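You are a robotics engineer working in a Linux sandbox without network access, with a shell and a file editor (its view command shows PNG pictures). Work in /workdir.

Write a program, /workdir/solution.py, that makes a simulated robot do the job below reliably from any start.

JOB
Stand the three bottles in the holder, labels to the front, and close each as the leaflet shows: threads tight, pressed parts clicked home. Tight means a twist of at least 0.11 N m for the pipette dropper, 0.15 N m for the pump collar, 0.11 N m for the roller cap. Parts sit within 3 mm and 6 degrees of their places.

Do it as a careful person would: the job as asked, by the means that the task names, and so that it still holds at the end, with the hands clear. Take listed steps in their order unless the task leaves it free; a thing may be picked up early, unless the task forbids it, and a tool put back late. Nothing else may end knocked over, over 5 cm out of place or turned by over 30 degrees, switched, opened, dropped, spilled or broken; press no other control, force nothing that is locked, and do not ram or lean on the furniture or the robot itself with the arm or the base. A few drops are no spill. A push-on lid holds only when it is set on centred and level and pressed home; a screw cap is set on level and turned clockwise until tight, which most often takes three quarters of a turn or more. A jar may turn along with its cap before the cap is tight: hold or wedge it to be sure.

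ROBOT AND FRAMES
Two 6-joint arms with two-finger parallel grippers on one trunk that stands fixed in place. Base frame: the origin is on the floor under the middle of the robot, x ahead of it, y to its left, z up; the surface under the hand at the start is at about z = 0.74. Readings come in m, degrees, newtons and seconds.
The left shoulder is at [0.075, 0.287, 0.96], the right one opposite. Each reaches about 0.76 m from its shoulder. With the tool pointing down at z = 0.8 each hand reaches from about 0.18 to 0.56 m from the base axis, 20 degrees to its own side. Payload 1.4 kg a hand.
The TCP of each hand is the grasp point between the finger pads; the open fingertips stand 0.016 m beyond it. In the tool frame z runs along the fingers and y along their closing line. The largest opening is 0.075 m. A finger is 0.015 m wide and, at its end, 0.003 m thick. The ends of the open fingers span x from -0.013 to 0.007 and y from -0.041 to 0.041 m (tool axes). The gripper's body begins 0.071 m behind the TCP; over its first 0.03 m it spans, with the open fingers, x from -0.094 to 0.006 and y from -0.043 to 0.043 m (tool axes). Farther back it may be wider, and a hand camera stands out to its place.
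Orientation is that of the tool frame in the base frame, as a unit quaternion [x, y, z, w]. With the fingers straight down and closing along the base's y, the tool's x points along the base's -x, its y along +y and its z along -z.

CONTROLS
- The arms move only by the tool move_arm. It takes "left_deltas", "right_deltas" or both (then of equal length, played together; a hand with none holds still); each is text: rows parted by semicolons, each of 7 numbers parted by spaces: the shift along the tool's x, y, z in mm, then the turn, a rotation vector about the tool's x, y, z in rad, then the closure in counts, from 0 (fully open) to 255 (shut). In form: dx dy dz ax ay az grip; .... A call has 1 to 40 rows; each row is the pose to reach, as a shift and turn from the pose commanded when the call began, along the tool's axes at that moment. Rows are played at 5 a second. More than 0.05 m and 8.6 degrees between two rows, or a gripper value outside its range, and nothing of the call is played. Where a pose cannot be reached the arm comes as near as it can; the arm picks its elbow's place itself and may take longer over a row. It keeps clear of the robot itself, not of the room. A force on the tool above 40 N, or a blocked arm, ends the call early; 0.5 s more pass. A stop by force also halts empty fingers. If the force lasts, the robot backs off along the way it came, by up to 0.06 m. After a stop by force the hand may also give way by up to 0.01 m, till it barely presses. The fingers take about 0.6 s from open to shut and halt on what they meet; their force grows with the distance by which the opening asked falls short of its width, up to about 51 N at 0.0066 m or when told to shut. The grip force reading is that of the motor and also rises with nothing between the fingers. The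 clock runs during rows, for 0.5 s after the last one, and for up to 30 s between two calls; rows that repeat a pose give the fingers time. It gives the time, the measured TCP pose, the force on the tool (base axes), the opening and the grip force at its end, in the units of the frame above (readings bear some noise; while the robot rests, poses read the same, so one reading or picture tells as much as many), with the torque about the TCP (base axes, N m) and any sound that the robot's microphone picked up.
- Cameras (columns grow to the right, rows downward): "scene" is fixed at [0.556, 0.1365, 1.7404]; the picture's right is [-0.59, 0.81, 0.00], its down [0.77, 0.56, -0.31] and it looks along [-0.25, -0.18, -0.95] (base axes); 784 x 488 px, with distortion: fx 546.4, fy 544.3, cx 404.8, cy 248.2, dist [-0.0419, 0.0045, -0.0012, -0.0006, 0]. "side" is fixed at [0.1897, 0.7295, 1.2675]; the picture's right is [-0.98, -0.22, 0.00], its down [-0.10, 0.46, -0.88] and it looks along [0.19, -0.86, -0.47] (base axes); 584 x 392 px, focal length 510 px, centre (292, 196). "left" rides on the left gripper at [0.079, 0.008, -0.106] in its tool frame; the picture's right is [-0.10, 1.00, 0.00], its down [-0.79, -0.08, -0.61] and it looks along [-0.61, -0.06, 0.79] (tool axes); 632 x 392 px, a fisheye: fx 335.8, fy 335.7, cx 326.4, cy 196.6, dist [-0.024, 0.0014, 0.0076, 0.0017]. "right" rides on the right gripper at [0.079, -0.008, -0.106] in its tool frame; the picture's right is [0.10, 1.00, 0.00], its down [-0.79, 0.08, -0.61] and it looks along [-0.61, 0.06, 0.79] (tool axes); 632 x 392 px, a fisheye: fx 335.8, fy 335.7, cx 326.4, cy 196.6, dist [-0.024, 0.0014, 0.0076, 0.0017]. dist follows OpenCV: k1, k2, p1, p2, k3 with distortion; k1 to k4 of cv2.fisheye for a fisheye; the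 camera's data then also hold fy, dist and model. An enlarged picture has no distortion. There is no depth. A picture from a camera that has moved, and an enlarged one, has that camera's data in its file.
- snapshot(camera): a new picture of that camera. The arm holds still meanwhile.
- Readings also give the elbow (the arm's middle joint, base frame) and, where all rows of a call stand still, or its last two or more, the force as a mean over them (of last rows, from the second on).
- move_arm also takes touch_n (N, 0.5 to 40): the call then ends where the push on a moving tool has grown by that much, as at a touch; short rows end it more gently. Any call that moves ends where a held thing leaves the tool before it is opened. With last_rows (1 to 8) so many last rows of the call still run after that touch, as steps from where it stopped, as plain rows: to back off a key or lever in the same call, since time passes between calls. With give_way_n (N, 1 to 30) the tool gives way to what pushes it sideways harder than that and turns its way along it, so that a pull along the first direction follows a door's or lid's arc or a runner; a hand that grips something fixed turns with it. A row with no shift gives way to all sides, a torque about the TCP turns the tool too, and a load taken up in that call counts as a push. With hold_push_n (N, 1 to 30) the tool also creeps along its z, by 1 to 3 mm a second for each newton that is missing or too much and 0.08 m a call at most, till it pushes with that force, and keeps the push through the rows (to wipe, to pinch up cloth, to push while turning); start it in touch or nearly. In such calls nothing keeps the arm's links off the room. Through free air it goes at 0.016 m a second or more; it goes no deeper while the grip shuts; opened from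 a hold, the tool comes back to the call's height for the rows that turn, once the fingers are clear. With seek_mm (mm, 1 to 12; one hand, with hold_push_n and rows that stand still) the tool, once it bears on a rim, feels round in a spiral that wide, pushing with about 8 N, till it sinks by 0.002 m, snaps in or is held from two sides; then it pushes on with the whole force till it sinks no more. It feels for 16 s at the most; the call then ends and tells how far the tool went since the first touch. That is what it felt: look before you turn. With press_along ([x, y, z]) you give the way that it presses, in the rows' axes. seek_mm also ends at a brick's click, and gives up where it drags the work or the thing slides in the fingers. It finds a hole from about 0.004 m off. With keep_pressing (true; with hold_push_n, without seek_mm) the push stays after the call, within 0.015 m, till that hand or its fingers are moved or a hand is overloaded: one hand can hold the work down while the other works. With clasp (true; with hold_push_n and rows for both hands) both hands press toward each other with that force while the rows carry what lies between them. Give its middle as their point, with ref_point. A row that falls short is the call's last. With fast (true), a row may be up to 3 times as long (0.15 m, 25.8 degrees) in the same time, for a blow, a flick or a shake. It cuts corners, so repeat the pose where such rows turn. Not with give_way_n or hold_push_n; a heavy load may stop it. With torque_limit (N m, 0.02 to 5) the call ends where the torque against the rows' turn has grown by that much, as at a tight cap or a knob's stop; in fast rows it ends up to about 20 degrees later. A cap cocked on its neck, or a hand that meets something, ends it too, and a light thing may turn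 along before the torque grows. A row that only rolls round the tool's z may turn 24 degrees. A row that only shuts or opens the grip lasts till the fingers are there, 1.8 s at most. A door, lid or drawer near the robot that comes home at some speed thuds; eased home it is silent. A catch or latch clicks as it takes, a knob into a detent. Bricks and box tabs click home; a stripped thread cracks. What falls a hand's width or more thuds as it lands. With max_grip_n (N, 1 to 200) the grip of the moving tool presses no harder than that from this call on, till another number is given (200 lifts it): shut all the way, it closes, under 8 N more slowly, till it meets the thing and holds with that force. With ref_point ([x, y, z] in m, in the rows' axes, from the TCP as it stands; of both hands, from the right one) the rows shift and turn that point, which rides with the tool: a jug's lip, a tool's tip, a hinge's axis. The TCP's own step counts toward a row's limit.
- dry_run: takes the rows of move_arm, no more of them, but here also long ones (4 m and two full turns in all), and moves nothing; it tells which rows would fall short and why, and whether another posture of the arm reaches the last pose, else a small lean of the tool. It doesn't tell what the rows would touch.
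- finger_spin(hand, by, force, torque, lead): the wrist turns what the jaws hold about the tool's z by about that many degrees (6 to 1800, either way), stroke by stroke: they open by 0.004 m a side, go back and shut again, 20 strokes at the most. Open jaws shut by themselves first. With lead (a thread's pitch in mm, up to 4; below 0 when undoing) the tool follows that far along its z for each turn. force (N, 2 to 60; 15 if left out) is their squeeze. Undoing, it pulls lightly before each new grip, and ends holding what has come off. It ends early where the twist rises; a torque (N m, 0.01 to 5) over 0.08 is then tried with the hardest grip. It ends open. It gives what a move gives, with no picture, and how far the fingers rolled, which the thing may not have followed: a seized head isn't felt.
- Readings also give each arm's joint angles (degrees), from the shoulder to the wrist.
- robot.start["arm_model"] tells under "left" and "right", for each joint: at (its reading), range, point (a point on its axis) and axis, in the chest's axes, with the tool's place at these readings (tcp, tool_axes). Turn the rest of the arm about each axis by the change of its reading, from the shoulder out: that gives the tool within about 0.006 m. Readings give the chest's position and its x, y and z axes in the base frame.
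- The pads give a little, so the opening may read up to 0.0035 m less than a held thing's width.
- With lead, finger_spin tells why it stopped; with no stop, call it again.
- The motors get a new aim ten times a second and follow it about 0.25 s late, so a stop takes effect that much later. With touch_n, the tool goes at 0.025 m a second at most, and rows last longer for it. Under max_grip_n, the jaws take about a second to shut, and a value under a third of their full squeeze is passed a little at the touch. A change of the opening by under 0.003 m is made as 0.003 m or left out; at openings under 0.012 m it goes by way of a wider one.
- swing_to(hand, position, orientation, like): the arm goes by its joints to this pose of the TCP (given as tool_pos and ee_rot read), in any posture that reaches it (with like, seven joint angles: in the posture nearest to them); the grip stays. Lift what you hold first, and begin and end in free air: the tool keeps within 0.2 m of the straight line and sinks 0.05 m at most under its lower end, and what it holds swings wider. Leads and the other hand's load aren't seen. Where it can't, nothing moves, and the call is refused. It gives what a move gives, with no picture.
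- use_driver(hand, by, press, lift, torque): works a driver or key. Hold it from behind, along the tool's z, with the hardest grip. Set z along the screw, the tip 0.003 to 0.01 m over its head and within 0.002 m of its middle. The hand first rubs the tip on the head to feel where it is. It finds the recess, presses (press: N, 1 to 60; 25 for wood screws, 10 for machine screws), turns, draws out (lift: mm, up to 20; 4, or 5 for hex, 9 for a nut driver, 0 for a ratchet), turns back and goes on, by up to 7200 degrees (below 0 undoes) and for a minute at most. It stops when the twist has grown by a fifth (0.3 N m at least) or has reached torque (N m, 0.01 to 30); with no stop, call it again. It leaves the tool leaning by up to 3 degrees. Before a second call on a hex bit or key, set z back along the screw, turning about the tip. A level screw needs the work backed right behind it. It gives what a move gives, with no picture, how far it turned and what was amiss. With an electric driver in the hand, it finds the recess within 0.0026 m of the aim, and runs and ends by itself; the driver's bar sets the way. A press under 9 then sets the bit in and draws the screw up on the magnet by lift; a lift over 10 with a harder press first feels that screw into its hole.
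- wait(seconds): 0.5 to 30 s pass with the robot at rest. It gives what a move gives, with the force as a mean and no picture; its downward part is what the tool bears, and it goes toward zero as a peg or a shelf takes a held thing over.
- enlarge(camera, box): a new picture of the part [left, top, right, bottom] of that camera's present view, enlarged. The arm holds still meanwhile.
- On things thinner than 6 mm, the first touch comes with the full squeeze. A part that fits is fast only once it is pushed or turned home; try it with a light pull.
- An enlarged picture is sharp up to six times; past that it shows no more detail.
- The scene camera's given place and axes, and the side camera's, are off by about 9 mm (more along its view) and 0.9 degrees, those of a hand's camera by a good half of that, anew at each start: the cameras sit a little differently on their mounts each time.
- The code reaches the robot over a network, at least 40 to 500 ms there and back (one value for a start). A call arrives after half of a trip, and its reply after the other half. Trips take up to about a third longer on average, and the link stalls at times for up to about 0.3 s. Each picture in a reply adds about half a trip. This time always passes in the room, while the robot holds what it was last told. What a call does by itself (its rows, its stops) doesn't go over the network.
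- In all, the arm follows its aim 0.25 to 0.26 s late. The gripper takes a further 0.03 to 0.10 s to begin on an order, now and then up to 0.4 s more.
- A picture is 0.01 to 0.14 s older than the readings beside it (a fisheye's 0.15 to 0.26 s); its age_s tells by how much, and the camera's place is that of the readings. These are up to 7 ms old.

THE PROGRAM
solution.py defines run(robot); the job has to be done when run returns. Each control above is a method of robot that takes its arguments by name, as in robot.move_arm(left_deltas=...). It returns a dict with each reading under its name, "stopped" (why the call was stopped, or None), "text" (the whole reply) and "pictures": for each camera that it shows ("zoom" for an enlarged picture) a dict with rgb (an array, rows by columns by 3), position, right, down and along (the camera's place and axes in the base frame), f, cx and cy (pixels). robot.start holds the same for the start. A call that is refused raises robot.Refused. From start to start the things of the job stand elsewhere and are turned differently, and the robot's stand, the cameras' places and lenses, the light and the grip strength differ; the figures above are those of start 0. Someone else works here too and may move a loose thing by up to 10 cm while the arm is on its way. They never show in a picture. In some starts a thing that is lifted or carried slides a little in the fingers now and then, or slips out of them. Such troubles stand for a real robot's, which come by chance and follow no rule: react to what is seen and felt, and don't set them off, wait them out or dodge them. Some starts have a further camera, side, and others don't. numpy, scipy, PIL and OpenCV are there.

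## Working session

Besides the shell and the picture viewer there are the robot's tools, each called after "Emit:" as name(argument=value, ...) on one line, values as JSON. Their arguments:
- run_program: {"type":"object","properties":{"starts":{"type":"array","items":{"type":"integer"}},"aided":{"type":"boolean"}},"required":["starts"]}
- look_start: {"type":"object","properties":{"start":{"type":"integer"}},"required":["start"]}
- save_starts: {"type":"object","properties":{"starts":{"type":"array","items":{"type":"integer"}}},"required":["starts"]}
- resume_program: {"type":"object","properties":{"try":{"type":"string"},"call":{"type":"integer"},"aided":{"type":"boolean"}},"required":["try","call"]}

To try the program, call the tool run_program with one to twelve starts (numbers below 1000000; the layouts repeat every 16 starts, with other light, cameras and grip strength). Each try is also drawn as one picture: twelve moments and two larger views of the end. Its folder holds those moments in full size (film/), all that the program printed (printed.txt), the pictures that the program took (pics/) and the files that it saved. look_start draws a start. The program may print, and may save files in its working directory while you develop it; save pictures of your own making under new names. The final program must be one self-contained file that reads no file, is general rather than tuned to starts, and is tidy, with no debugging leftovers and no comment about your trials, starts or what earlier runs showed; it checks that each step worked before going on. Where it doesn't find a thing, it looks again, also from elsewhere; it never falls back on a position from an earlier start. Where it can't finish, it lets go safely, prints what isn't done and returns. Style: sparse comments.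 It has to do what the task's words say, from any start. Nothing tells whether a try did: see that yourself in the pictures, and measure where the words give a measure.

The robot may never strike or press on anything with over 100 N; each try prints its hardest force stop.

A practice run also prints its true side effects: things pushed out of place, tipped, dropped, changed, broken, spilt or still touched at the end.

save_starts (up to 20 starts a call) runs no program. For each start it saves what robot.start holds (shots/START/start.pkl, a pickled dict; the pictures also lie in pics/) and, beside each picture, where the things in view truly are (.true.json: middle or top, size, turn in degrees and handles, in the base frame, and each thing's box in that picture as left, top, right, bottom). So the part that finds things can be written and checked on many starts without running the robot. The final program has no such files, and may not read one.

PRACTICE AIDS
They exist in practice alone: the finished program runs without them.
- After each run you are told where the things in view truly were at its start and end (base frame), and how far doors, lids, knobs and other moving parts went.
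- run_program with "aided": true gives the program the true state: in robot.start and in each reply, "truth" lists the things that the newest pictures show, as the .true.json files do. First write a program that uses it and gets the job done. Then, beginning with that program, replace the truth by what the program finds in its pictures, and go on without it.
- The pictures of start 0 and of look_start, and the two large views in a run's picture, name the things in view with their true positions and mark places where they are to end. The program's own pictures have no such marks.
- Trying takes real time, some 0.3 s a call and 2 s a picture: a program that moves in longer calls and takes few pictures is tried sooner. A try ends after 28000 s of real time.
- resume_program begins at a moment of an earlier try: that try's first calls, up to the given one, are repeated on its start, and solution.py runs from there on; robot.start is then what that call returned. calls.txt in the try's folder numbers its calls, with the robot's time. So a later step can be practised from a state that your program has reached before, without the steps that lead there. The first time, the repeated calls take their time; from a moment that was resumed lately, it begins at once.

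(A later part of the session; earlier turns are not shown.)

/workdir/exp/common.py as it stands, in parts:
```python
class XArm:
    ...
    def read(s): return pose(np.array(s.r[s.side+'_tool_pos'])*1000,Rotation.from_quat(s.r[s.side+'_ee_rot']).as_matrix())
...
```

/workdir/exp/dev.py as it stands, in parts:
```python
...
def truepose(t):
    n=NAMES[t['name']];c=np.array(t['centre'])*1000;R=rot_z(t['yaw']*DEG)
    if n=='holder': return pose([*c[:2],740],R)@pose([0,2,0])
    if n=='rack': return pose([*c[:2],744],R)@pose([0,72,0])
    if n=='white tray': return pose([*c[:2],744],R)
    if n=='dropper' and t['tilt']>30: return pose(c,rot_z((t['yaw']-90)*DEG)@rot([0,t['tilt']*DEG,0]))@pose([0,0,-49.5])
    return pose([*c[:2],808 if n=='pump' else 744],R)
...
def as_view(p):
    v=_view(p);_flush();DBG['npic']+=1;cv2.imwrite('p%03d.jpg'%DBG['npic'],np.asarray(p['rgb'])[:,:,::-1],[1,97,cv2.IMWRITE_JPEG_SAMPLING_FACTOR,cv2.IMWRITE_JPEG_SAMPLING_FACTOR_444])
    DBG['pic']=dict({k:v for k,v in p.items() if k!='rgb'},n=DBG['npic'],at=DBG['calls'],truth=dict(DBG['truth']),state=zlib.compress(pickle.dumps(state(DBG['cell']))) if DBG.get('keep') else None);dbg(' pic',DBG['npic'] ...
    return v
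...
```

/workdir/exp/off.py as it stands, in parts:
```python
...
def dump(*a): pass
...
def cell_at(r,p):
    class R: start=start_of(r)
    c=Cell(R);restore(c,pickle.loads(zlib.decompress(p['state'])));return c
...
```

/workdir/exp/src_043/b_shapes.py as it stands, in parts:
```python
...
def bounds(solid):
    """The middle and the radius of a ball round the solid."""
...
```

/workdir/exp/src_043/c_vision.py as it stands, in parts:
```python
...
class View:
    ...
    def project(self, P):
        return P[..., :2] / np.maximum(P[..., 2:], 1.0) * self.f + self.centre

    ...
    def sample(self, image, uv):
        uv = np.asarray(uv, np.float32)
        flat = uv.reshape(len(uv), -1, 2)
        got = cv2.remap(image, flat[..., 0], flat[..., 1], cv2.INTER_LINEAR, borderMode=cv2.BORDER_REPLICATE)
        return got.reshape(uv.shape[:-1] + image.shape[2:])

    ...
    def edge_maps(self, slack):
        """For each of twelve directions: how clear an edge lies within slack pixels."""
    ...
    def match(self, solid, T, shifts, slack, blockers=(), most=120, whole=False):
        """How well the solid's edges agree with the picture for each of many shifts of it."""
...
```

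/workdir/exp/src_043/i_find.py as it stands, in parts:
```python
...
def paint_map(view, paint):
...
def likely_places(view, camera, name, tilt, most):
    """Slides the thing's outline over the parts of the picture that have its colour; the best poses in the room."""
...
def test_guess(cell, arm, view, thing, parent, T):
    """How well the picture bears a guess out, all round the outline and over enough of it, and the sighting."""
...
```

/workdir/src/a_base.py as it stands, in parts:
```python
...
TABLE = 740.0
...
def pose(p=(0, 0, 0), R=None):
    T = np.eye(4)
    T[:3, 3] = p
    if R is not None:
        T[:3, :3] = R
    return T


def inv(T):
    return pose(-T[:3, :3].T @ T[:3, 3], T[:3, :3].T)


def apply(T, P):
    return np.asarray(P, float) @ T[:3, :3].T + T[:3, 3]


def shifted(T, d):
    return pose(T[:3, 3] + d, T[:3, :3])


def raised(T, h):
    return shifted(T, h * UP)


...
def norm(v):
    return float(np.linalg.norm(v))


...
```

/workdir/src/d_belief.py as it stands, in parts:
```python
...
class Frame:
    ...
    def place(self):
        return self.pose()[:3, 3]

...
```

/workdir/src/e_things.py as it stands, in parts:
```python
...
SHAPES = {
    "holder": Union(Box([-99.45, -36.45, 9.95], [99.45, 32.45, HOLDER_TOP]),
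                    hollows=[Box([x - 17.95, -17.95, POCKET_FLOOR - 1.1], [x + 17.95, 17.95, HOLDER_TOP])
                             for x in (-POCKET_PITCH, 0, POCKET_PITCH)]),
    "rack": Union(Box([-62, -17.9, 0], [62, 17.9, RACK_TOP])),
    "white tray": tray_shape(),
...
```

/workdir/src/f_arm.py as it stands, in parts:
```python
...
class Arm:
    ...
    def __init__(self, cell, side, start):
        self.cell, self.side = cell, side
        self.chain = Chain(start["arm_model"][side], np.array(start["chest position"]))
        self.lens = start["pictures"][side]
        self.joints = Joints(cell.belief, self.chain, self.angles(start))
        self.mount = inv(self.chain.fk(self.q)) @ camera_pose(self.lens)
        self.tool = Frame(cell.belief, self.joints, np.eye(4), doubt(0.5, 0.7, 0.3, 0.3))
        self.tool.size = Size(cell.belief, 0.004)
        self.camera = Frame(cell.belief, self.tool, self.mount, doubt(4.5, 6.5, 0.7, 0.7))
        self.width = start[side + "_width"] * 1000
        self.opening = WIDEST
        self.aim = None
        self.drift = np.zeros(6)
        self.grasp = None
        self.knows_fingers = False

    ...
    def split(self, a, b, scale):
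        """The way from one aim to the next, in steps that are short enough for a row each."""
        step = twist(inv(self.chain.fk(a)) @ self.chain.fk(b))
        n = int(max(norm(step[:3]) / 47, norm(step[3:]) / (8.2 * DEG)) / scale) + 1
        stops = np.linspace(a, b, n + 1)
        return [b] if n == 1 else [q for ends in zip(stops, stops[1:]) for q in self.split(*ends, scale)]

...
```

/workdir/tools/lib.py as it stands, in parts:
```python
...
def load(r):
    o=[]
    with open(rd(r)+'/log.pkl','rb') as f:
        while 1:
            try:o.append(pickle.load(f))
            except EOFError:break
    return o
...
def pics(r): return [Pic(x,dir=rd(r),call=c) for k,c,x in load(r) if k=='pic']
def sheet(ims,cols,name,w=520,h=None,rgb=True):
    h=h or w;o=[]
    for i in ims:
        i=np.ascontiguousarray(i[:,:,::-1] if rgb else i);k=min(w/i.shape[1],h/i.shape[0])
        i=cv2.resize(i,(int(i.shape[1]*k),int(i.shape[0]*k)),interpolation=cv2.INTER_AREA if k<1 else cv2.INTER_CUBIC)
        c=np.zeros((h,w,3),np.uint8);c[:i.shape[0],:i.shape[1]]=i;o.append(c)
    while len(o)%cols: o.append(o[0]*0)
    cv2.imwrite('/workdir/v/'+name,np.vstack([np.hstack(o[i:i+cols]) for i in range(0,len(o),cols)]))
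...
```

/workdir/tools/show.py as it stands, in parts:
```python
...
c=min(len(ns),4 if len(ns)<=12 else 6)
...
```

```bash
cd /workdir && cat src/k_job.py; cat exp/off.py; cat exp/covercal.py exp/covercal2.py
```

```text
# ---------------------------------------------------------------- the job

def advance(cell, part):
    """Does the next step that the part needs."""
    seat = cell.seats[part.name]
    look_for_missed(cell)
    if part.name in CLOSURES and not part.known and part.last_seen is None:
        uncover(cell, part)
    for thing in (cell.holder, seat.base, part):
        find(cell, thing)
    if stands(part.pose()):
        find_label(cell, part)
    part.fastened &= part.parent is seat.base
    if part.name in SCREWED and seat.has(part):
        screw(cell, part, seat)
    elif part.name in PRESSED and seat.has(part) and part.just_set and not part.fastened:
        part.just_set = False
        press_in_place(cell, part, seat)
    elif not is_home(cell, part):
        grasp, spot = plan_leg(cell, part)
        pick(cell, grasp)
        MARK('held ' + grasp.part.name)  #D
        if spot is not None:
            return put_down(cell, grasp.arm, spot)
        part.just_set = True
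        set_in(cell, grasp.arm, seat)
        if part.name in PRESSED and not grasp.hold.side:
            press(cell, grasp.arm, seat)
        leave_in(cell, grasp.arm, seat)
    if part.name in BOTTLES and seat.has(part):
        if len(part.faces) == 1:
            part.forget_label()
        find_label(cell, part)
    part.home = is_home(cell, part)
    if part.home and part.name in BOTTLES:
        seat.assume_height(part, 0, 0.2)
    elif part.home:
        part.put(seat.base, seat.local, doubt(0.1, 0.1, 0.1, 0))


def uncover(cell, part):
    """A part that hasn't shown yet may be under one that lies on its side; that one is set aside."""
    for other in cell.known():
        if other.loose() and not stands(other.pose()):
            part.last_seen = np.r_[other.centre()[:2], TABLE]
            cost, grasp, spot = plan_carry(cell, other, aside=True)
            if np.isfinite(cost):
                pick(cell, grasp)
                return put_down(cell, grasp.arm, spot)


def is_home(cell, part):
    seat = cell.seats[part.name]
    if part.name in PRESSED:
        return part.known and part.fastened and part.parent is seat.base
    return part.known and seat.has(part) and seat.offset(part)[2] < 3 and (part.fastened or part.name not in SCREWED)


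def recover(cell):
    """After a step that failed: puts down what a hand still holds, opens it and draws it up."""
    cell.call("wait", seconds=0.5)
    cell.forget_aims()
    for arm in cell.arms:
        part = arm.held
        if part and arm.grasp.hold.width - 6 < arm.width < arm.grasp.width() + 4:
            seat = cell.seats[part.name]
            if norm(seat.offset(part)[:2]) < 4 and seat.offset(part)[2] < max(seat.caught, seat.entry - 2):
                leave_in(cell, arm, seat)
            elif not (part.name == "pump" and stands(part.pose()) and hang_in_rack(cell, arm)):
                put_down(cell, arm, safe_spot(cell, arm), anyhow=True)
        elif part:
            arm.grasp = None
            part.lose()
        if arm.opening < arm.width + 1:
            let_go(arm, min(WIDEST, max(arm.width + 13, 30)))
        arm.follow(arm.steps(arm.q, cell.lifted(arm, arm.q, TABLE + 140), 12))


def hang_in_rack(cell, arm):
    """The pump can't stand on its tube."""
    seat = Seat(cell.things["rack"], ON_RACK["pump"][0][:3, 3], *CLOSURES["pump"][2:])
    with suppress(Failed):
        set_in(cell, arm, seat)
        leave_in(cell, arm, seat)
    return not arm.held


def safe_spot(cell, arm):
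    part, hold = arm.held, arm.grasp.hold
    room, options = cell.room(part), []
    for spot in cell.spots(part, False) + [np.r_[part.centre()[:2] - [90, 0], TABLE]]:
        for turn in SPINS[free_turns(room, part, hold, spot)][::2]:
            T = rested(part, hold, spot, turn)
            options.append((posture_cost(arm, room, T @ inv(part.local), hold.opening, 25), T))
    if not options:
        raise Failed("there is no room to put the %s down" % part.name)
    return min(options, key=lambda option: option[0])[1]


def attempt(cell, step, *arguments):
    """Runs a step; if it fails, gets the hands free and returns the trouble."""
    try:
        step(cell, *arguments)
    except Failed as trouble:
        dbg('TROUBLE', trouble)  #D
        for _ in range(3):
            with suppress(Failed):
                recover(cell)
                break
        return trouble


def comes_after(name):
    """The parts that have to be home before this one goes on."""
    if name in BOTTLES:
        return []
    bottle, order = CLOSURES[name][0], list(CLOSURES)
    return [bottle] + [other for other in order[:order.index(name)] if CLOSURES[other][0] == bottle]


def work(cell, patience, troubles):
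    """Keeps doing the next step of the first part that isn't home and can go on. One that is stuck waits a step."""
    stuck = []
    while True:
        ready = [name for name in patience if patience[name] > 0 and not cell.things[name].home
                 and all(cell.things[other].home for other in comes_after(name))]
        if not ready:
            return
        name = min(ready, key=stuck.count)
        MARK(name)  #D
        trouble = attempt(cell, advance, cell.things[name])
        patience[name] -= np.inf if isinstance(trouble, Lost) else 2 if trouble else 1
        stuck = stuck + [name] * isinstance(trouble, Stuck) if trouble else []
        if trouble:
            troubles[name] = trouble


def inspect(cell):
    """Looks once more at the bottles and what tops them, from a second side where the first leaves a doubt."""
    tops = {bottle: cell.things[name] for name, (bottle, *_) in CLOSURES.items() if cell.things[name].home}
    unsure = list(tops.values())
    for turn, arm in ((turn, arm) for turn in (0, 0.8, -0.8) for arm in cell.arms):
        if unsure and lookout(cell, arm, raised(cell.holder.pose(), 70)[:3, 3], turn, 260, 28 * DEG):
            cell.look(arm, cell.holder.place(), 260, cell.holder)
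            unsure = [part for part in unsure if not (
                all(cell.look(arm, part.centre(), part.span + 60, part.parent, part)) and is_home(cell, part))]
    for part in unsure:
        part.lose()


def run(robot):
    cell = Cell(robot)
    patience, troubles = dict.fromkeys([*BOTTLES, *CLOSURES], 18), {}
    attempt(cell, survey)
    work(cell, patience, troubles)
    attempt(cell, inspect)
    work(cell, patience, troubles)
    for arm in cell.arms:
        attempt(cell, Cell.park, arm)
    for name in patience:
        if not cell.things[name].home:
            print("Not done: the %s (%s)." % (name, troubles.get(name, "it didn't get home")))
import sys; sys.path.insert(0,'/workdir')
from tools.lib import *
import os,json,time
SRC=sorted(glob.glob('/workdir/src/*.py'))
for f in SRC: exec(compile(open(f).read(),f,'exec'),globals())
exec(open('/workdir/exp/dev.py').read().split("def MARK")[0])
out=[]
def dbg(*a): out.append(' '.join('%.2f'%x if isinstance(x,(float,np.floating)) else str(x) for x in a))
def dump(*a): pass
def MARK(*a): pass
RUNS=['16','17.0','17.3','17.20','17.5','17.23','17.8','17.28','17.9','17.26']
def start_of(r):
    s=[x for k,c,x in load(r) if k=='start'][0]
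    for p in s['pictures'].values(): p['rgb']=np.zeros((392,632,3),np.uint8)
    return s
def cell_at(r,p):
    class R: start=start_of(r)
    c=Cell(R);restore(c,pickle.loads(zlib.decompress(p['state'])));return c
def view_of(p,arm):
    return as_view(dict(p,rgb=p['rgb']))
exec(open('/workdir/exp/off.py').read())
import pickle
out_=[]
for d in sorted(glob.glob('/workdir/runs/05[02]_start*')+glob.glob('/workdir/runs/04[01]_start*')):
    r='%d.%s'%(int(d.split('/')[-1][:3]),d.split('start')[1]);L=load(r)
    for p in [x for k,c,x in L if k=='pic']:
        f=[f for f in p['fits'] if f[0]=='cover' and f[2]]
        if f and p['f']>600: out_.append(dict(run=r,n=p['n'],at=p['at'],f=p['f'],cx=p['cx'],cy=p['cy'],T=f[-1][1],bl=f[-1][3],file='%s/p%03d.jpg'%(d,p['n']),truth=p['truth'].get('cover')))
pickle.dump(out_,open('/workdir/v/covers.pkl','wb'));print(len(out_))
exec(open('/workdir/exp/off.py').read())
C=pickle.load(open('/workdir/v/covers.pkl','rb'))[::3]
rs=np.arange(11,18.1,0.25);zs=np.r_[np.arange(-2,5,0.25),np.arange(41,50,0.25)]
acc={};sil={}
for p in C:
    v=as_view(dict(p,rgb=cv2.imread(p['file'])[:,:,::-1].copy()));T=p['T'];eye=inv(T)[:3,3]
    el=np.arcsin(unit(eye-[0,0,47])[2])/DEG;b=0 if el<22 else 1 if el<45 else 2
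    bl=[(Fingers(x[0][1],x[0][2]),x[1]) for x in p['bl'] if x[0][0]=='F']
    def strength(P,t):
        Q,uv,n=v.outline(P,t,T);g=np.linalg.norm(v.sample(v.gx,uv)*n[:,:1]+v.sample(v.gy,uv)*n[:,1:],axis=1)
        return g**2/(g**2+(3*v.grain)**2)
    for half in(0,1):
        a=bearing(eye)+np.pi*half+np.linspace(-1.2,1.2,13)
        R,Z,A=np.meshgrid(rs,zs,a,indexing='ij');P=np.c_[(R*np.cos(A)).ravel(),(R*np.sin(A)).ravel(),Z.ravel()];t=np.c_[-np.sin(A).ravel(),np.cos(A).ravel(),0*A.ravel()]
        s=np.concatenate([strength(P[i:i+20000],t[i:i+20000]) for i in range(0,len(P),20000)]).reshape(R.shape).mean(2)
        acc.setdefault((b,half),[]).append(s)
    o=[]
    for r in rs:
        aa=bearing(eye)+np.arccos(r/norm(eye[:2]))*np.array([-1,1]);P=np.array([[r*np.cos(x),r*np.sin(x),z] for x in aa for z in np.linspace(4,22,8)])
        o.append(strength(P,np.tile(UP,(len(P),1))).mean())
    sil.setdefault(b,[]).append(o)
rows=[]
for half in(0,1):
    rows.append(np.hstack([np.pad(cv2.resize(cv2.applyColorMap((np.mean(acc[b,half],0).T[::-1]*300).clip(0,255).astype(np.uint8),cv2.COLORMAP_TURBO),None,fx=8,fy=8,interpolation=0),((4,4),(4,4),(0,0))) for b in range(3)]))
cv2.imwrite('/workdir/v/a.jpg',np.hstack(rows))
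np.set_printoptions(precision=2,suppress=True,linewidth=220)
print([len(sil[b]) for b in range(3)]);print(rs)
for b in range(3): print(np.mean(sil[b],0))
for (b,half),s in sorted(acc.items()):
    s=np.mean(s,0);m=(s==ndimage.maximum_filter(s,(9,5)))&(s>0.3)
    print(b,half,[(float(rs[i]),float(zs[j]),round(float(s[i,j]),2)) for i,j in np.argwhere(m)])
```

```bash
cd /workdir && cat tools/show.py | head -50; python3 tools/show.py 52.137 17 25 27 28 plain; grep -n "LOOK\|guesses\|FOUND\|rivals" runs/052_start137/log.txt | head -60 | cut -c1-220
```

```text
import sys; sys.path.insert(0,'/workdir')
from tools.lib import *
src('a','b','c','d','e',g=globals())
a=sys.argv[2:];plain='plain' in a;ns=[]
for x in a:
    if x[0].isdigit(): r=[int(y) for y in x.split('-')];ns+=list(range(r[0],r[-1]+1))
c=min(len(ns),4 if len(ns)<=12 else 6)
show(globals(),sys.argv[1],ns,cols=c,w=min(632,1600//c if len(ns)<=12 else 1920//c),plain=plain)
6:[7] LOOK right [ 460. -140.  740.] ['holder']
8:[8]  guesses (0,) [('holder', 0.98, [469.0, -192.0], 0)]
9:[8]  rivals [('holder', 0.98, 0)]
11:[8]  FOUND holder [ 468.35 -194.47  762.97] [-0. -0.  1.] <holder [ 469 -193  740  776] y124 t0>
14:[11] LOOK right [ 445.54 -455.48  740.  ] ['grey tray', 'rack', 'dropper', 'pump', 'collar', 'button', 'ball', 'wiper']
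17:[12]  guesses (0,) [('rack', 1.07, [484.0, -419.0], 0), ('rack', 0.43, [489.0, -360.0], 0), ('rack', 0.42, [484.0, -464.0], 0)]
18:[12]  rivals [('rack', 1.07, 0)]
20:[12]  FOUND rack [ 484.51 -414.43  776.01] [0. 0. 1.] <rack [ 416 -413  740  808] y-93 t0>
21:[12]  guesses (0,) [('grey tray', 0.56, [413.0, -412.0], 0)]
22:[12]  rivals [('grey tray', 0.56, 0)]
24:[12]  FOUND grey tray [ 411.26 -411.85  749.98] [0. 0. 1.] 
25:[12]  guesses (90,) [('dropper', 0.9, [353.0, -435.0], 90), ('dropper', 0.43, [351.0, -460.0], 90)]
27:[13]  rivals [('dropper', 0.91, 90)]
29:[13]  FOUND dropper [ 353.14 -434.61  755.9 ] [-0.04 -1.    0.01] <droppe [ 358 -434  742  771] y-3 t90>
30:[13]  guesses (0,) [('collar', 0.81, [416.0, -463.0], 0), ('pump', 0.76, [483.0, -450.0], 0), ('ball', 0.71, [418.0, -411.0], 0), ('button', 0.67, [343.0, -409.0], 0), ('wiper', 0.62, [419.0, -361.0], 0), ('button', 0
32:[14]  rivals [('collar', 0.8, 0), ('button', 0.47, 0)]
34:[14]  FOUND collar [ 414.95 -462.83  751.3 ] [ 0.01 -0.    1.  ] <collar [ 418 -463  744  758] y-93 t0>
36:[15]  rivals [('pump', 0.81, 0)]
38:[15]  FOUND pump [ 483.58 -451.21  788.95] [-0.    0.01  1.  ] <pump [ 486 -453  750  829] y-93 t0>
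40:[16]  rivals [('ball', 0.87, 0), ('wiper', 0.37, 0)]
42:[16]  FOUND ball [ 416.23 -412.28  755.23] [-0.  0.  1.] <ball [ 421 -413  744  766] y-93 t0>
44:[17]  rivals [('button', 0.55, 0)]
46:[18]  rivals [('wiper', 0.76, 0)]
48:[18]  FOUND wiper [ 417.71 -361.84  750.81] [-0.01  0.    1.  ] <wiper [ 423 -363  744  757] y-93 t0>
49:[18]  guesses (90,) [('button', 0.44, [659.0, -473.0], 90)]
51:[19]  rivals [('button', 0.4, 90)]
52:[20] LOOK right [ 410.99 -411.82  740.  ] ['button']
61:[21]  guesses (0,) [('button', 0.52, [421.0, -460.0], 0), ('button', 0.48, [348.0, -405.0], 0)]
63:[22]  rivals [('button', 0.17, 0)]
65:[23]  rivals [('button', 0.93, 0)]
67:[23]  FOUND button [ 343.74 -402.25  751.2 ] [ 0.01 -0.    1.  ] <button [ 348 -409  744  758] y-93 t0>
70:[27] LOOK left [444.27  71.35 740.01] ['white tray', 'brown bottle', 'green bottle', 'blue bottle', 'cap', 'cover']
75:[28]  guesses (0,) [('white tray', 0.66, [446.0, 109.0], 0)]
76:[28]  rivals [('white tray', 0.66, 0)]
78:[28]  FOUND white tray [443.66 109.45 750.  ] [-0. -0.  1.] <white  [450 100 740 751] y-88 t0>
79:[28]  guesses (0,) [('cap', 0.86, [395.0, 64.0], 0), ('blue bottle', 0.83, [512.0, 155.0], 0), ('blue bottle', 0.83, [512.0, 155.0], 0), ('green bottle', 0.79, [437.0, 152.0], 0), ('green bottle', 0.79, [436.0, 151.0]
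81:[29]  rivals [('cap', 0.85, 0)]
83:[29]  FOUND cap [397.81  64.34 759.66] [-0.   -0.01  1.  ] <cap [402  56 744 775] y-88 t0>
85:[30]  rivals [('blue bottle', 0.73, 0), ('blue bottle', 0.75, 0), ('blue bottle', 0.35, 0)]
88:[30]  FOUND blue bottle [514.68 155.81 781.37] [-0.01 -0.01  1.  ] <blue b [519 144 744 818] y-88 t0>
90:[31]  rivals [('green bottle', 0.78, 0), ('green bottle', 0.78, 0), ('green bottle', 0.39, 0)]
93:[31]  FOUND green bottle [438.47 151.71 781.42] [-0. -0.  1.] <green  [444 142 744 818] y-88 t0>
95:[32]  rivals [('brown bottle', 0.8, 0), ('brown bottle', 0.8, 0)]
98:[32]  FOUND brown bottle [513.88  70.59 781.33] [-0.01 -0.01  1.  ] <brown  [517  60 744 818] y-88 t0>
100:[33]  rivals [('cover', 0.0, 0)]
102:[34]  rivals [('cover', 0.0, 0)]
104:[35]  rivals [('cover', 0.0, 0)]
105:[36] LOOK left [443.7  109.94 740.  ] ['cover']
115:[37]  guesses (0,) [('cover', 0.45, [523.0, 225.0], 0)]
117:[38]  rivals [('cover', 0.41, 0)]
118:[39] LOOK left [444.37 117.38 740.  ] ['cover']
128:[41] LOOK left [444.69 117.53 740.  ] ['cover']
138:[42]  guesses (0,) [('cover', 0.44, [540.0, 230.0], 0)]
140:[43]  rivals [('cover', 0.41, 0)]
170:[67] LOOK left [398.34 109.9  740.  ] ['brown bottle']
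179:[68]  guesses (0, 90, 108, 72, 126, 54, 28) [('brown bottle', 0.82, [412.0, 100.0], 72), ('brown bottle', 0.77, [406.0, 105.0], 108), ('brown bottle', 0.74, [410.0, 103.0], 90), ('brown bottle', 0.63, [409.0, 106.0],
181:[69]  rivals [('brown bottle', 0.7, 72), ('brown bottle', 0.59, 108), ('brown bottle', 0.0, 90), ('brown bottle', 0.6, 126), ('brown bottle', 0.54, 28), ('brown bottle', 0.54, 28), ('brown bottle', 0.03, 72), ('brown
184:[70] LOOK left [417.24  96.55 740.  ] ['brown bottle']
193:[71]  guesses (0, 90, 108, 72, 126, 54, 28) [('brown bottle', 0.72, [401.0, 101.0], 126), ('brown bottle', 0.63, [399.0, 101.0], 54), ('brown bottle', 0.59, [422.0, 102.0], 90), ('brown bottle', 0.55, [403.0, 102.0],
195:[72]  rivals [('brown bottle', 0.35, 126), ('brown bottle', 0.31, 54), ('brown bottle', 0.0, 90), ('brown bottle', 0.31, 72), ('brown bottle', 0.33, 108)]
```

View /workdir/v/a.jpg

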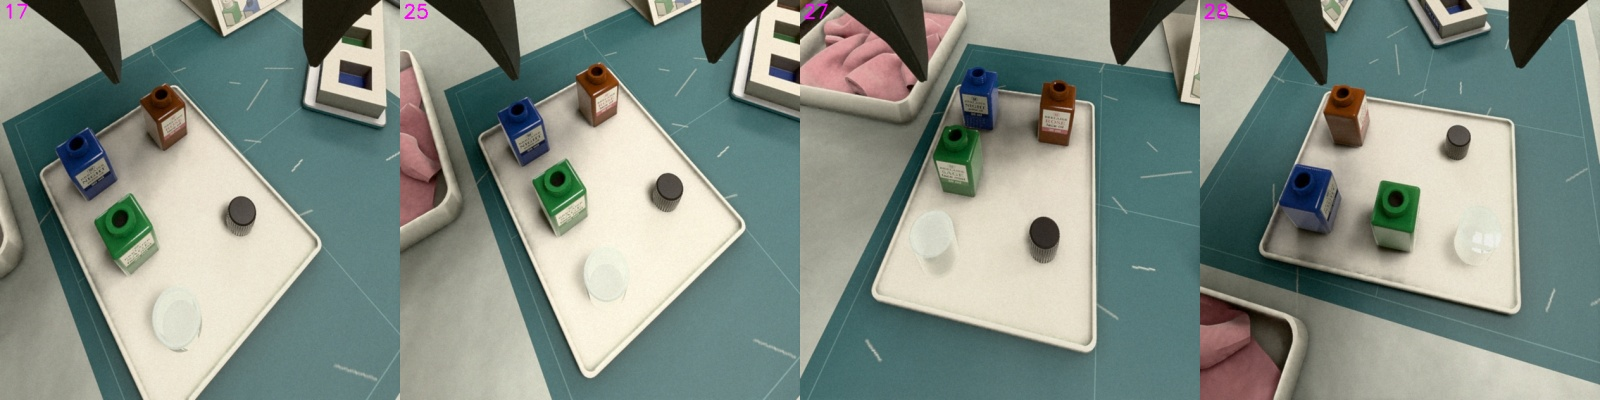

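```bash
cd /workdir && cat tools/lib.py | head -80; cat exp/dev.py
```

```text
import pickle,glob,sys,cv2,numpy as np
np.set_printoptions(precision=2,suppress=True,linewidth=200)
def rd(r):
    r=str(r)
    if '/' in r: return r
    a=r.split('.')
    return sorted(glob.glob('/workdir/runs/%03d_start%s'%(int(a[0]),a[1] if len(a)>1 else '*')))[0]
def load(r):
    o=[]
    with open(rd(r)+'/log.pkl','rb') as f:
        while 1:
            try:o.append(pickle.load(f))
            except EOFError:break
    return o
class Pic(dict):
    def __missing__(s,k):
        if k=='rgb': return cv2.imread(glob.glob(s['dir']+'/p%03d.*'%s['n'])[0])[:,:,::-1].copy()
        raise KeyError(k)
def pics(r): return [Pic(x,dir=rd(r),call=c) for k,c,x in load(r) if k=='pic']
def sheet(ims,cols,name,w=520,h=None,rgb=True):
    h=h or w;o=[]
    for i in ims:
        i=np.ascontiguousarray(i[:,:,::-1] if rgb else i);k=min(w/i.shape[1],h/i.shape[0])
        i=cv2.resize(i,(int(i.shape[1]*k),int(i.shape[0]*k)),interpolation=cv2.INTER_AREA if k<1 else cv2.INTER_CUBIC)
        c=np.zeros((h,w,3),np.uint8);c[:i.shape[0],:i.shape[1]]=i;o.append(c)
    while len(o)%cols: o.append(o[0]*0)
    cv2.imwrite('/workdir/v/'+name,np.vstack([np.hstack(o[i:i+cols]) for i in range(0,len(o),cols)]))
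def src(*names,g=None):
    for n in names:
        f=glob.glob('/workdir/src/%s_*.py'%n)[0]
        exec(compile(open(f).read(),f,'exec'),g)
def draw(v,items,k=1,blockers=(),crop=None):
    im=np.clip(v.rgb,0,255).astype(np.uint8)
    im=cv2.resize(im,None,fx=k,fy=k,interpolation=cv2.INTER_CUBIC);allp=[]
    for s,T in items:
        P,t=v.visible_edges(s,T,[b for b in list(items)+list(blockers) if b[1] is not T])
        if len(P)==0: continue
        Q,uv,n=v.outline(P,t,T);off,cl=v.nearest_edges(uv,n,2.0)
        for u,o,c in zip((uv+.5)*k-.5,off,cl):
            cv2.circle(im,(int(round(u[0])),int(round(u[1]))),1,(0,255,0) if c>.5 and abs(o)<.8 else (255,0,0),-1);allp.append(u)
    if crop is not None and allp:
        a=np.maximum(np.min(allp,0)-crop,0).astype(int);b=(np.max(allp,0)+crop).astype(int);im=im[a[1]:b[1],a[0]:b[0]]
    return im
def fitdims(G,make,x0,sig,obs,prior,rounds=3,reach=(4,3,2),gap=5,verbose=True):
    """obs: list of [view,T,mean,blockers]; refines dims and poses together (Schur complement)."""
    from scipy.spatial import cKDTree
    x=np.array(x0,float);x0=x.copy();sig=np.array(sig,float)
    for it in range(rounds*3):
        r=reach[min(it//3,len(reach)-1)];H=np.diag(1/sig**2);b=H@(x0-x);S=make(x);keep=[];res=[]
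        Sd=[make(x+0.05*np.eye(len(x))[j]) for j in range(len(x))]
        for o in obs:
            v,T,mean,bl=o[:4];pr=o[4] if len(o)>4 else prior
            P,t=v.visible_edges(S,T,bl,gap)
            if len(P)<8: continue
            Q,uv,n=v.outline(P,t,T);off,cl=v.nearest_edges(uv,n,r)
            g=np.c_[n,-(n*Q[:,:2]).sum(1)/Q[:,2]]*v.f/Q[:,2:]@T[:3,:3];J=np.c_[g,np.cross(P,g)];D=[]
            for s in Sd:
                P2,t2=s.edges(G['inv'](T)[:3,3],gap*np.linalg.norm(T[:3,3])/v.f);d,i=cKDTree(np.c_[P2,t2*3]).query(np.c_[P,t*3])
                e=P2[i]-P;tm=G['unit'](t+t2[i]);e-=tm*(e*tm).sum(1)[:,None];e[np.linalg.norm(e,axis=1)>.12]=0
                D.append((e*g).sum(1)/.05)
            D=np.array(D).T;w=cl/(1+(off/(r/3))**2)**2*min(1,60/len(P))/.3**2
            A=J.T@(w[:,None]*J)+pr;B=J.T@(w[:,None]*D);a=J.T@(w*off)+pr@G['twist'](G['inv'](T)@mean);Ai=np.linalg.inv(A)
            H+=D.T@(w[:,None]*D)-B.T@Ai@B;b+=D.T@(w*off)-B.T@Ai@a;keep.append((o,Ai,a,B));res.append((cl*np.exp(-.5*(off/.8)**2)).mean())
        dx=np.linalg.solve(H,b);x+=dx
        for o,Ai,a,B in keep:o[1]=o[1]@G['from_twist'](Ai@(a-B@dx))
    if verbose: print('dims',x,'\n  sd',np.sqrt(np.diag(np.linalg.inv(H))),'support',np.round(np.mean(res),3),np.round(np.min(res),3))
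    return x
def plots(panels,cols,name,w=260,h=220):
    """panels: list of (title,[(x,y,style,colour index)])"""
    C=[(200,0,0),(0,140,255),(0,160,0),(0,0,220),(180,0,180),(120,120,0),(0,0,0),(130,130,130)];ims=[]
    for title,ser in panels:
        im=np.full((h,w,3),255,np.uint8);X=np.concatenate([s[0] for s in ser]);Y=np.concatenate([s[1] for s in ser])
        x0,x1,y0,y1=X.min(),X.max()+1e-6,Y.min(),Y.max()+1e-6
        f=lambda x,y:(int(8+(x-x0)/(x1-x0)*(w-16)),int(h-18-(y-y0)/(y1-y0)*(h-38)))
        cv2.line(im,f(x0,0),f(x1,0),(200,)*3);cv2.line(im,f(0,y0),f(0,y1),(200,)*3);cv2.rectangle(im,(0,0),(w-1,h-1),(0,0,0))
        for x,y,st,c in ser:
            p=[f(a,b) for a,b in zip(x,y)]
            if '-' in st: cv2.polylines(im,[np.array(p)],False,C[c%8],1,cv2.LINE_AA)
            if 'o' in st:
                for q in p: cv2.circle(im,q,2,C[c%8],-1,cv2.LINE_AA)
import base64, zlib, traceback
NAMES={'capping holder':'holder','dropper show bottle':'brown bottle','spray show bottle':'green bottle','roller show bottle':'blue bottle','spray pump':'pump','neck wiper':'wiper','pipette dropper':'dropper','pump collar':'collar','spray button':'button','spray cover':'cover','roller ball':'ball','roller cap':'cap','closure tray':'rack','show bottle tray':'white tray'}
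DBG['truth']={}
def TRUTH(n):
    t=DBG['truth'].get(n)
    return '' if t is None else '<%s %s y%d t%d>'%(n[:6],np.round(np.r_[t['centre'][:2],t['foot_top_z']]*1000).astype(int),t['yaw'],t['tilt'])
def truepose(t):
    n=NAMES[t['name']];c=np.array(t['centre'])*1000;R=rot_z(t['yaw']*DEG)
    if n=='holder': return pose([*c[:2],740],R)@pose([0,2,0])
    if n=='rack': return pose([*c[:2],744],R)@pose([0,72,0])
    if n=='white tray': return pose([*c[:2],744],R)
    if n=='dropper' and t['tilt']>30: return pose(c,rot_z((t['yaw']-90)*DEG)@rot([0,t['tilt']*DEG,0]))@pose([0,0,-49.5])
    return pose([*c[:2],808 if n=='pump' else 744],R)
def from_truth(cell):
    for n,t in DBG['truth'].items():
        th=cell.things[n];th.known=True;th.faces={0};th.put(cell.belief.room,truepose(t),doubt(1.5,.1,.1,.7) if n!='dropper' else doubt(2,2,3,0))
SKIP=('belief','cell','robot','solid','skin','hull','at','things','arms','frames','seats','holder')
def _enc(cell,v):
    if isinstance(v,list) and v and isinstance(v[0],Grasp): return []
    if isinstance(v,(Frame,Size)): return('@f',cell.belief.frames.index(v))
    if isinstance(v,Arm): return('@a',cell.arms.index(v))
    if isinstance(v,Grasp): return('#g',cell.arms.index(v.arm),v.part.name,(HOLDS[v.part.name]+[v.hold]).index(v.hold)%len(HOLDS[v.part.name]),v.spin,v.lean)
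    return v
def _dec(cell,v):
    if isinstance(v,tuple) and len(v)==2 and isinstance(v[0],str) and v[0][0]=='@': return (cell.belief.frames if v[0]=='@f' else cell.arms)[v[1]]
    if isinstance(v,tuple) and len(v)==6 and v[0]=='#g': return Grasp(cell.arms[v[1]],cell.things[v[2]],HOLDS[v[2]][v[3]],v[4],v[5])
    return v
def state(cell):
    def d(o):
        o=dict(vars(o))
        if 'chain' in o: o['chain']=vars(o['chain'])
        if 'lens' in o: o['lens']={k:v for k,v in o['lens'].items() if k!='rgb'}
        return {k:_enc(cell,v) for k,v in o.items() if k not in SKIP}
    return dict(objs=[d(o) for o in[cell]+cell.arms+cell.belief.frames],cov=cell.belief.cov)
def restore(cell,S):
    fr=cell.belief.frames
    if len(S['objs'])<len(fr)+3:
        k=fr.index(cell.things['white tray']);new=fr[k:k+4];del fr[k:k+4];fr+=new;at=0
        for f in fr: n=f.at.stop-f.at.start;f.at=slice(at,at+n);at+=n
        cell.belief.cov[-14:]=cell.belief.cov[:,-14:]=0;cell.belief.cov[-1,-1]=cell.belief.cov[-8,-8]=4e-4
    for o,d in zip([cell]+cell.arms+cell.belief.frames,S['objs']):
        for k,v in d.items():
            if k=='chain': c=Chain.__new__(Chain);vars(c).update(v);v=c
            if k=='lens': v=dict(v,rgb=np.zeros((392,632,3),np.uint8))
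            if k!='held': setattr(o,k,_dec(cell,v))
    n=len(S['cov']);cell.belief.cov[:n,:n]=S['cov']
def MARK(tag):
    dbg('=====',tag,'t=%.0f'%DBG.get('clock',0),'real %.0f'%(time.time()-DBG['t0']));dump('mark',(tag,zlib.compress(pickle.dumps(state(DBG['cell'])))))
_call=Cell.call
def _logged(self,name,**k):
    DBG['calls']+=1;r=_call(self,name,**k);DBG['cell']=self
    if r.get('clock') is not None: DBG['clock']=r['clock']
    for t in r.get('truth') or[]:
        if t['name'] in NAMES: DBG['truth'][NAMES[t['name']]]=t
    extra=[l for l in r['text'].split('\n') if l and not l.startswith(('clock','left_','right_','chest','left joints','right joints','truth','stops so far'))]
    if name not in('enlarge','snapshot') and(extra or r['stopped']): dbg('  TEXT',str(extra)[:400])
    return r
Cell.call=_logged
def _flush():
    if DBG.get('pic') is not None:
        P=DBG['pic'];P['fits']=[(_name(s),T,g,[(_name(b),B) for b,B in bl]) for s,T,g,bl in DBG['draw']];dump('pic',P)
    DBG['pic']=None;DBG['draw']=[]
def _name(s):
    return('F',s.width/1.02,s.margin) if isinstance(s,Fingers) else([n for n in SHAPES if SHAPES[n] is s or LABELLED.get(n) is s]+['?'])[0]
_view=as_view
def as_view(p):
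    v=_view(p);_flush();DBG['npic']+=1;cv2.imwrite('p%03d.jpg'%DBG['npic'],np.asarray(p['rgb'])[:,:,::-1],[1,97,cv2.IMWRITE_JPEG_SAMPLING_FACTOR,cv2.IMWRITE_JPEG_SAMPLING_FACTOR_444])
    DBG['pic']=dict({k:v for k,v in p.items() if k!='rgb'},n=DBG['npic'],at=DBG['calls'],truth=dict(DBG['truth']),state=zlib.compress(pickle.dumps(state(DBG['cell']))) if DBG.get('keep') else None);dbg(' pic',DBG['npic'],'f %d'%p['f'])
    return v
def begin(robot):
    DBG['t0']=time.time()
    for t in robot.start.get('truth') or[]:
        if t['name'] in NAMES: DBG['truth'][NAMES[t['name']]]=t
    if RESUME:
        calls,start,S=pickle.loads(base64.b64decode(RESUME));now=robot.start
        class R:
            def __getattr__(s,k): return start if k=='start' else getattr(robot,k)
        cell=Cell(R());cell.robot=robot;restore(cell,pickle.loads(zlib.decompress(S)));DBG['calls']=0;DBG['base']=calls;dump('start',start)
    else:
        cell=Cell(robot);dump('start',{k:({c:dict(p,rgb=p['rgb'][:1,:1]) for c,p in v.items()} if k=='pictures' else v) for k,v in robot.start.items()})
    DBG['cell']=cell
    return cell
def steps(cell,*todo):
    for tag,f in todo:
        MARK(tag)
        try: f()
        except Exception as e:
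            dbg('FAILED',traceback.format_exc()[-700:]);print('FAILED',tag,repr(e));break
    MARK('end');_flush()
```

```bash
cd /workdir && cat > exp/coverfind.py <<'EOF'
exec(open('/workdir/exp/off.py').read())
r='52.137';P={p['n']:p for p in pics(r)}
for n in(17,25,27,28):
    p=P[n];c=cell_at(r,p);arm=c.arms[0];v=as_view(dict(p,rgb=p['rgb']));cam=arm.camera.pose()
    t=p['truth']['cover'];T=truepose(t);th=c.things['cover']
    pixel=(cam[2,3]-TABLE-25)/v.f*1.1;rad=bounds(SHAPES['cover'])[1]
    uv=v.project(apply(inv(cam)@T,[0,0,23])).astype(int)
    pm=cv2.blur(paint_map(v,'grey'),(20,20))[uv[1],uv[0]];em=cv2.blur(v.edge_maps(1).max(0),(int(2*rad/pixel),)*2)[uv[1],uv[0]]
    g=np.array([[x,y,0] for x in np.arange(-20,20,.7) for y in np.arange(-20,20,.7)])
    s=v.match(SHAPES['cover'],inv(cam)@T,g@inv(cam)[:3,:3].T,1,most=60,whole=True)
    B=shifted(T,g[s.argmax()])
    sc,si=test_guess(c,arm,v,th,None,raised(B,-2))
    print(n,'pixel %.2f grain %.2f'%(pixel,v.grain),'paint %.2f edge %.2f match %.2f'%(pm,em,s.max()),g[s.argmax()],'test %.2f'%sc,si and (round(si.fit.support,2),round(si.fit.weakest,2)),[np.round(x[:2,3]).tolist() for x in likely_places(v,cam,'cover',0,4)],T[:2,3])
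    u=v.project(apply(inv(cam)@B,[0,0,47])).astype(int);print('   top',v.soft[u[1]-4:u[1]+5,u[0]-4:u[0]+5].mean((0,1)),'tray',v.soft[u[1]-4:u[1]+5,u[0]+56:u[0]+65].mean((0,1)))
EOF
python3 exp/coverfind.py; python3 tools/show.py 52.137 22 23 24 26 29
```

```text
17 pixel 0.67 grain 1.44 paint 1.00 edge 0.12 match 0.45 [-10.9   8.    0. ] test 0.63 (0.54, 0.23) [[422.0, 151.0], [502.0, 154.0], [397.0, 64.0], [504.0, 65.0]] [377. 139.]
   top [224.   224.51 208.41] tray [231.41 224.35 205.33]
25 pixel 0.67 grain 1.49 paint 1.00 edge 0.11 match 0.35 [-7.4  8.   0. ] test 0.58 (0.48, 0.22) [[510.0, 154.0], [524.0, 216.0], [433.0, 150.0], [402.0, 63.0]] [377. 139.]
   top [232.27 233.01 216.05] tray [241.85 234.9  214.18]
27 pixel 0.63 grain 1.47 paint 1.00 edge 0.14 match 0.40 [-9.5 11.5  0. ] test 0.66 (0.56, 0.4) [[507.0, 73.0], [528.0, 78.0], [435.0, 162.0], [507.0, 162.0]] [377. 139.]
   top [211.07 212.44 198.64] tray [122.86 132.32 122.36]
28 pixel 0.67 grain 1.49 paint 1.00 edge 0.10 match 0.33 [-8.1 17.8  0. ] test 0.49 (0.39, 0.22) [[400.0, 73.0], [609.0, -100.0], [436.0, 172.0], [510.0, 227.0]] [377. 139.]
   top [222.33 223.49 207.42] tray [228.8  222.2  203.27]
```

```bash
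cd /workdir && cat > exp/coverset.py <<'EOF'
exec(open('/workdir/exp/off.py').read())
S=[]
for d in sorted(glob.glob('/workdir/runs/0[345]*_start*')):
    if not os.path.exists(d+'/log.pkl') or not os.path.exists(d+'/p001.jpg'): continue
    r='%d.%s'%(int(d.split('/')[-1][:3]),d.split('start')[1])
    try: P=pics(r)
    except Exception as e: continue
    k=0
    for p in P[:60]:
        t=p['truth'].get('cover')
        if not t or p['f']>700 or not p.get('state') or t['tilt']>5 or t['foot_top_z'][0]>0.75: continue
        if np.linalg.norm(np.array(p['position'][:2])-t['centre'][:2])>0.3 or p['position'][2]<1.05: continue
        try: c=cell_at(r,p)
        except Exception as e: break
        arm=min(c.arms,key=lambda a:norm(a.camera.place()-np.array(p['position'])*1000));cam=arm.camera.pose()
        uv=apply(inv(cam)@truepose(t),[0,0,23]);uv=uv[:2]/uv[2]*p['f']+[p['cx'],p['cy']]
        h,w=p['rgb'].shape[:2]
        if not(40<uv[0]<w-40 and 40<uv[1]<h-40): continue
        S.append(dict(run=r,n=p['n'],p=dict(p),arm=c.arms.index(arm)));k+=1
        if k>=4: break
pickle.dump(S,open('/workdir/v/coverset.pkl','wb'));print(len(S),len({s['run'] for s in S}))
EOF
time python3 exp/coverset.py
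```

```text
200 108
real	0m21.483s
user	0m17.129s
sys	0m3.781s
```

```bash
cd /workdir && cat > exp/coverfind.py <<'EOF'
exec(open('/workdir/exp/off.py').read())
S=pickle.load(open('/workdir/v/coverset.pkl','rb'));rows=[];ims=[]
for s in S:
    p=Pic(s['p']);c=cell_at(s['run'],p);arm=c.arms[s['arm']];v=as_view(dict(p,rgb=p['rgb']));cam=arm.camera.pose()
    T=truepose(p['truth']['cover']);th=c.things['cover'];th.known=False
    pixel=(cam[2,3]-TABLE-25)/v.f*1.1;rad=bounds(SHAPES['cover'])[1]
    g=np.array([[x,y,0] for x in np.arange(-30,30,.7) for y in np.arange(-30,30,.7)])
    # offset from bottles
    sc_=v.match(SHAPES['cover'],inv(cam)@T,g@inv(cam)[:3,:3].T,1,most=60,whole=True)
    B=shifted(T,g[sc_.argmax()])
    uv=v.project(apply(inv(cam)@B,[0,0,23])).astype(int);uv=np.clip(uv,0,v.size-1)
    em=cv2.blur(v.edge_maps(1).max(0),(int(2*rad/pixel),)*2)[uv[1],uv[0]]
    sc,si=test_guess(c,arm,v,th,None,raised(B,-2))
    a=np.linspace(0,6.28,40);ring=np.c_[np.cos(a),np.sin(a),0*a]
    top=np.median(v.sample(v.soft,v.project(apply(inv(cam)@B,np.vstack([ring*r+[0,0,47] for r in(3,6,9,12)])))),0)
    dull=v.soft.min(2);white=np.median(v.soft[dull>=np.percentile(dull,80)],0)
    x=np.log((top+4)/(white+4))
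    rows.append([v.grain,em,sc_.max(),sc,x[0]-x[1],x[2]-x[1],x.max()]);s['B']=B
    u=np.clip(uv,50,v.size-51);ims.append(v.rgb[u[1]-50:u[1]+50,u[0]-50:u[0]+50].astype(np.uint8))
rows=np.array(rows);np.set_printoptions(precision=3)
print('grain edge match test rg bg br')
for q in(0,2,5,10,25,50,75,90,95,98,100): print(q,np.percentile(rows,q,axis=0))
o=np.argsort(rows[:,2])
for i in o[:14]: print(S[i]['run'],S[i]['n'],rows[i])
sheet([ims[i] for i in o[:72]],12,'a.jpg',130)
pickle.dump(S,open('/workdir/v/coverset.pkl','wb'))
EOF
time python3 exp/coverfind.py
```

```text
grain edge match test rg bg br
0 [ 0.661  0.036  0.     0.    -0.486 -0.054 -0.821]
2 [ 0.707  0.042  0.     0.    -0.049 -0.04  -0.254]
5 [ 0.747  0.05   0.     0.    -0.045 -0.033 -0.186]
10 [ 0.805  0.14   0.202  0.294 -0.042 -0.015 -0.124]
25 [ 0.868  0.189  0.414  0.61  -0.039  0.001 -0.079]
50 [ 1.064  0.232  0.504  0.704 -0.031  0.009 -0.041]
75 [ 1.298  0.27   0.567  0.8   -0.019  0.016 -0.003]
90 [1.5   0.306 0.619 0.857 0.024 0.02  0.015]
95 [1.566 0.319 0.656 0.923 0.043 0.024 0.026]
98 [1.595 0.334 0.676 0.962 0.052 0.027 0.036]
100 [1.932 0.351 0.705 0.987 0.058 0.087 0.174]
30.56 1 [ 1.526  0.057  0.     0.     0.034 -0.028 -0.208]
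32.48 1 [ 1.099  0.036  0.     0.     0.024 -0.032 -0.126]
32.61 1 [ 1.332  0.044  0.     0.     0.028 -0.026 -0.177]
33.8 1 [ 1.283  0.048  0.     0.     0.053 -0.015 -0.173]
35.24 1 [ 1.301  0.049  0.     0.     0.052 -0.054 -0.22 ]
34.8 1 [ 1.295  0.05   0.     0.     0.058 -0.017 -0.185]
37.64 1 [ 1.932  0.084  0.     0.     0.034 -0.022 -0.128]
36.72 1 [ 1.11   0.042  0.     0.     0.048 -0.018 -0.298]
38.40 1 [ 1.54   0.038  0.     0.     0.057 -0.035 -0.123]
39.88 1 [ 1.401  0.044  0.     0.     0.043 -0.041 -0.097]
40.104 1 [ 1.185  0.051  0.     0.     0.044 -0.031 -0.127]
52.136 1 [ 1.254  0.037  0.     0.     0.041 -0.047 -0.222]
41.120 1 [ 1.367  0.204  0.     0.     0.029 -0.04  -0.053]
41.125 1 [ 1.157  0.036  0.     0.     0.026 -0.033 -0.231]
real	0m35.715s
user	0m50.090s
sys	0m1.975s
```

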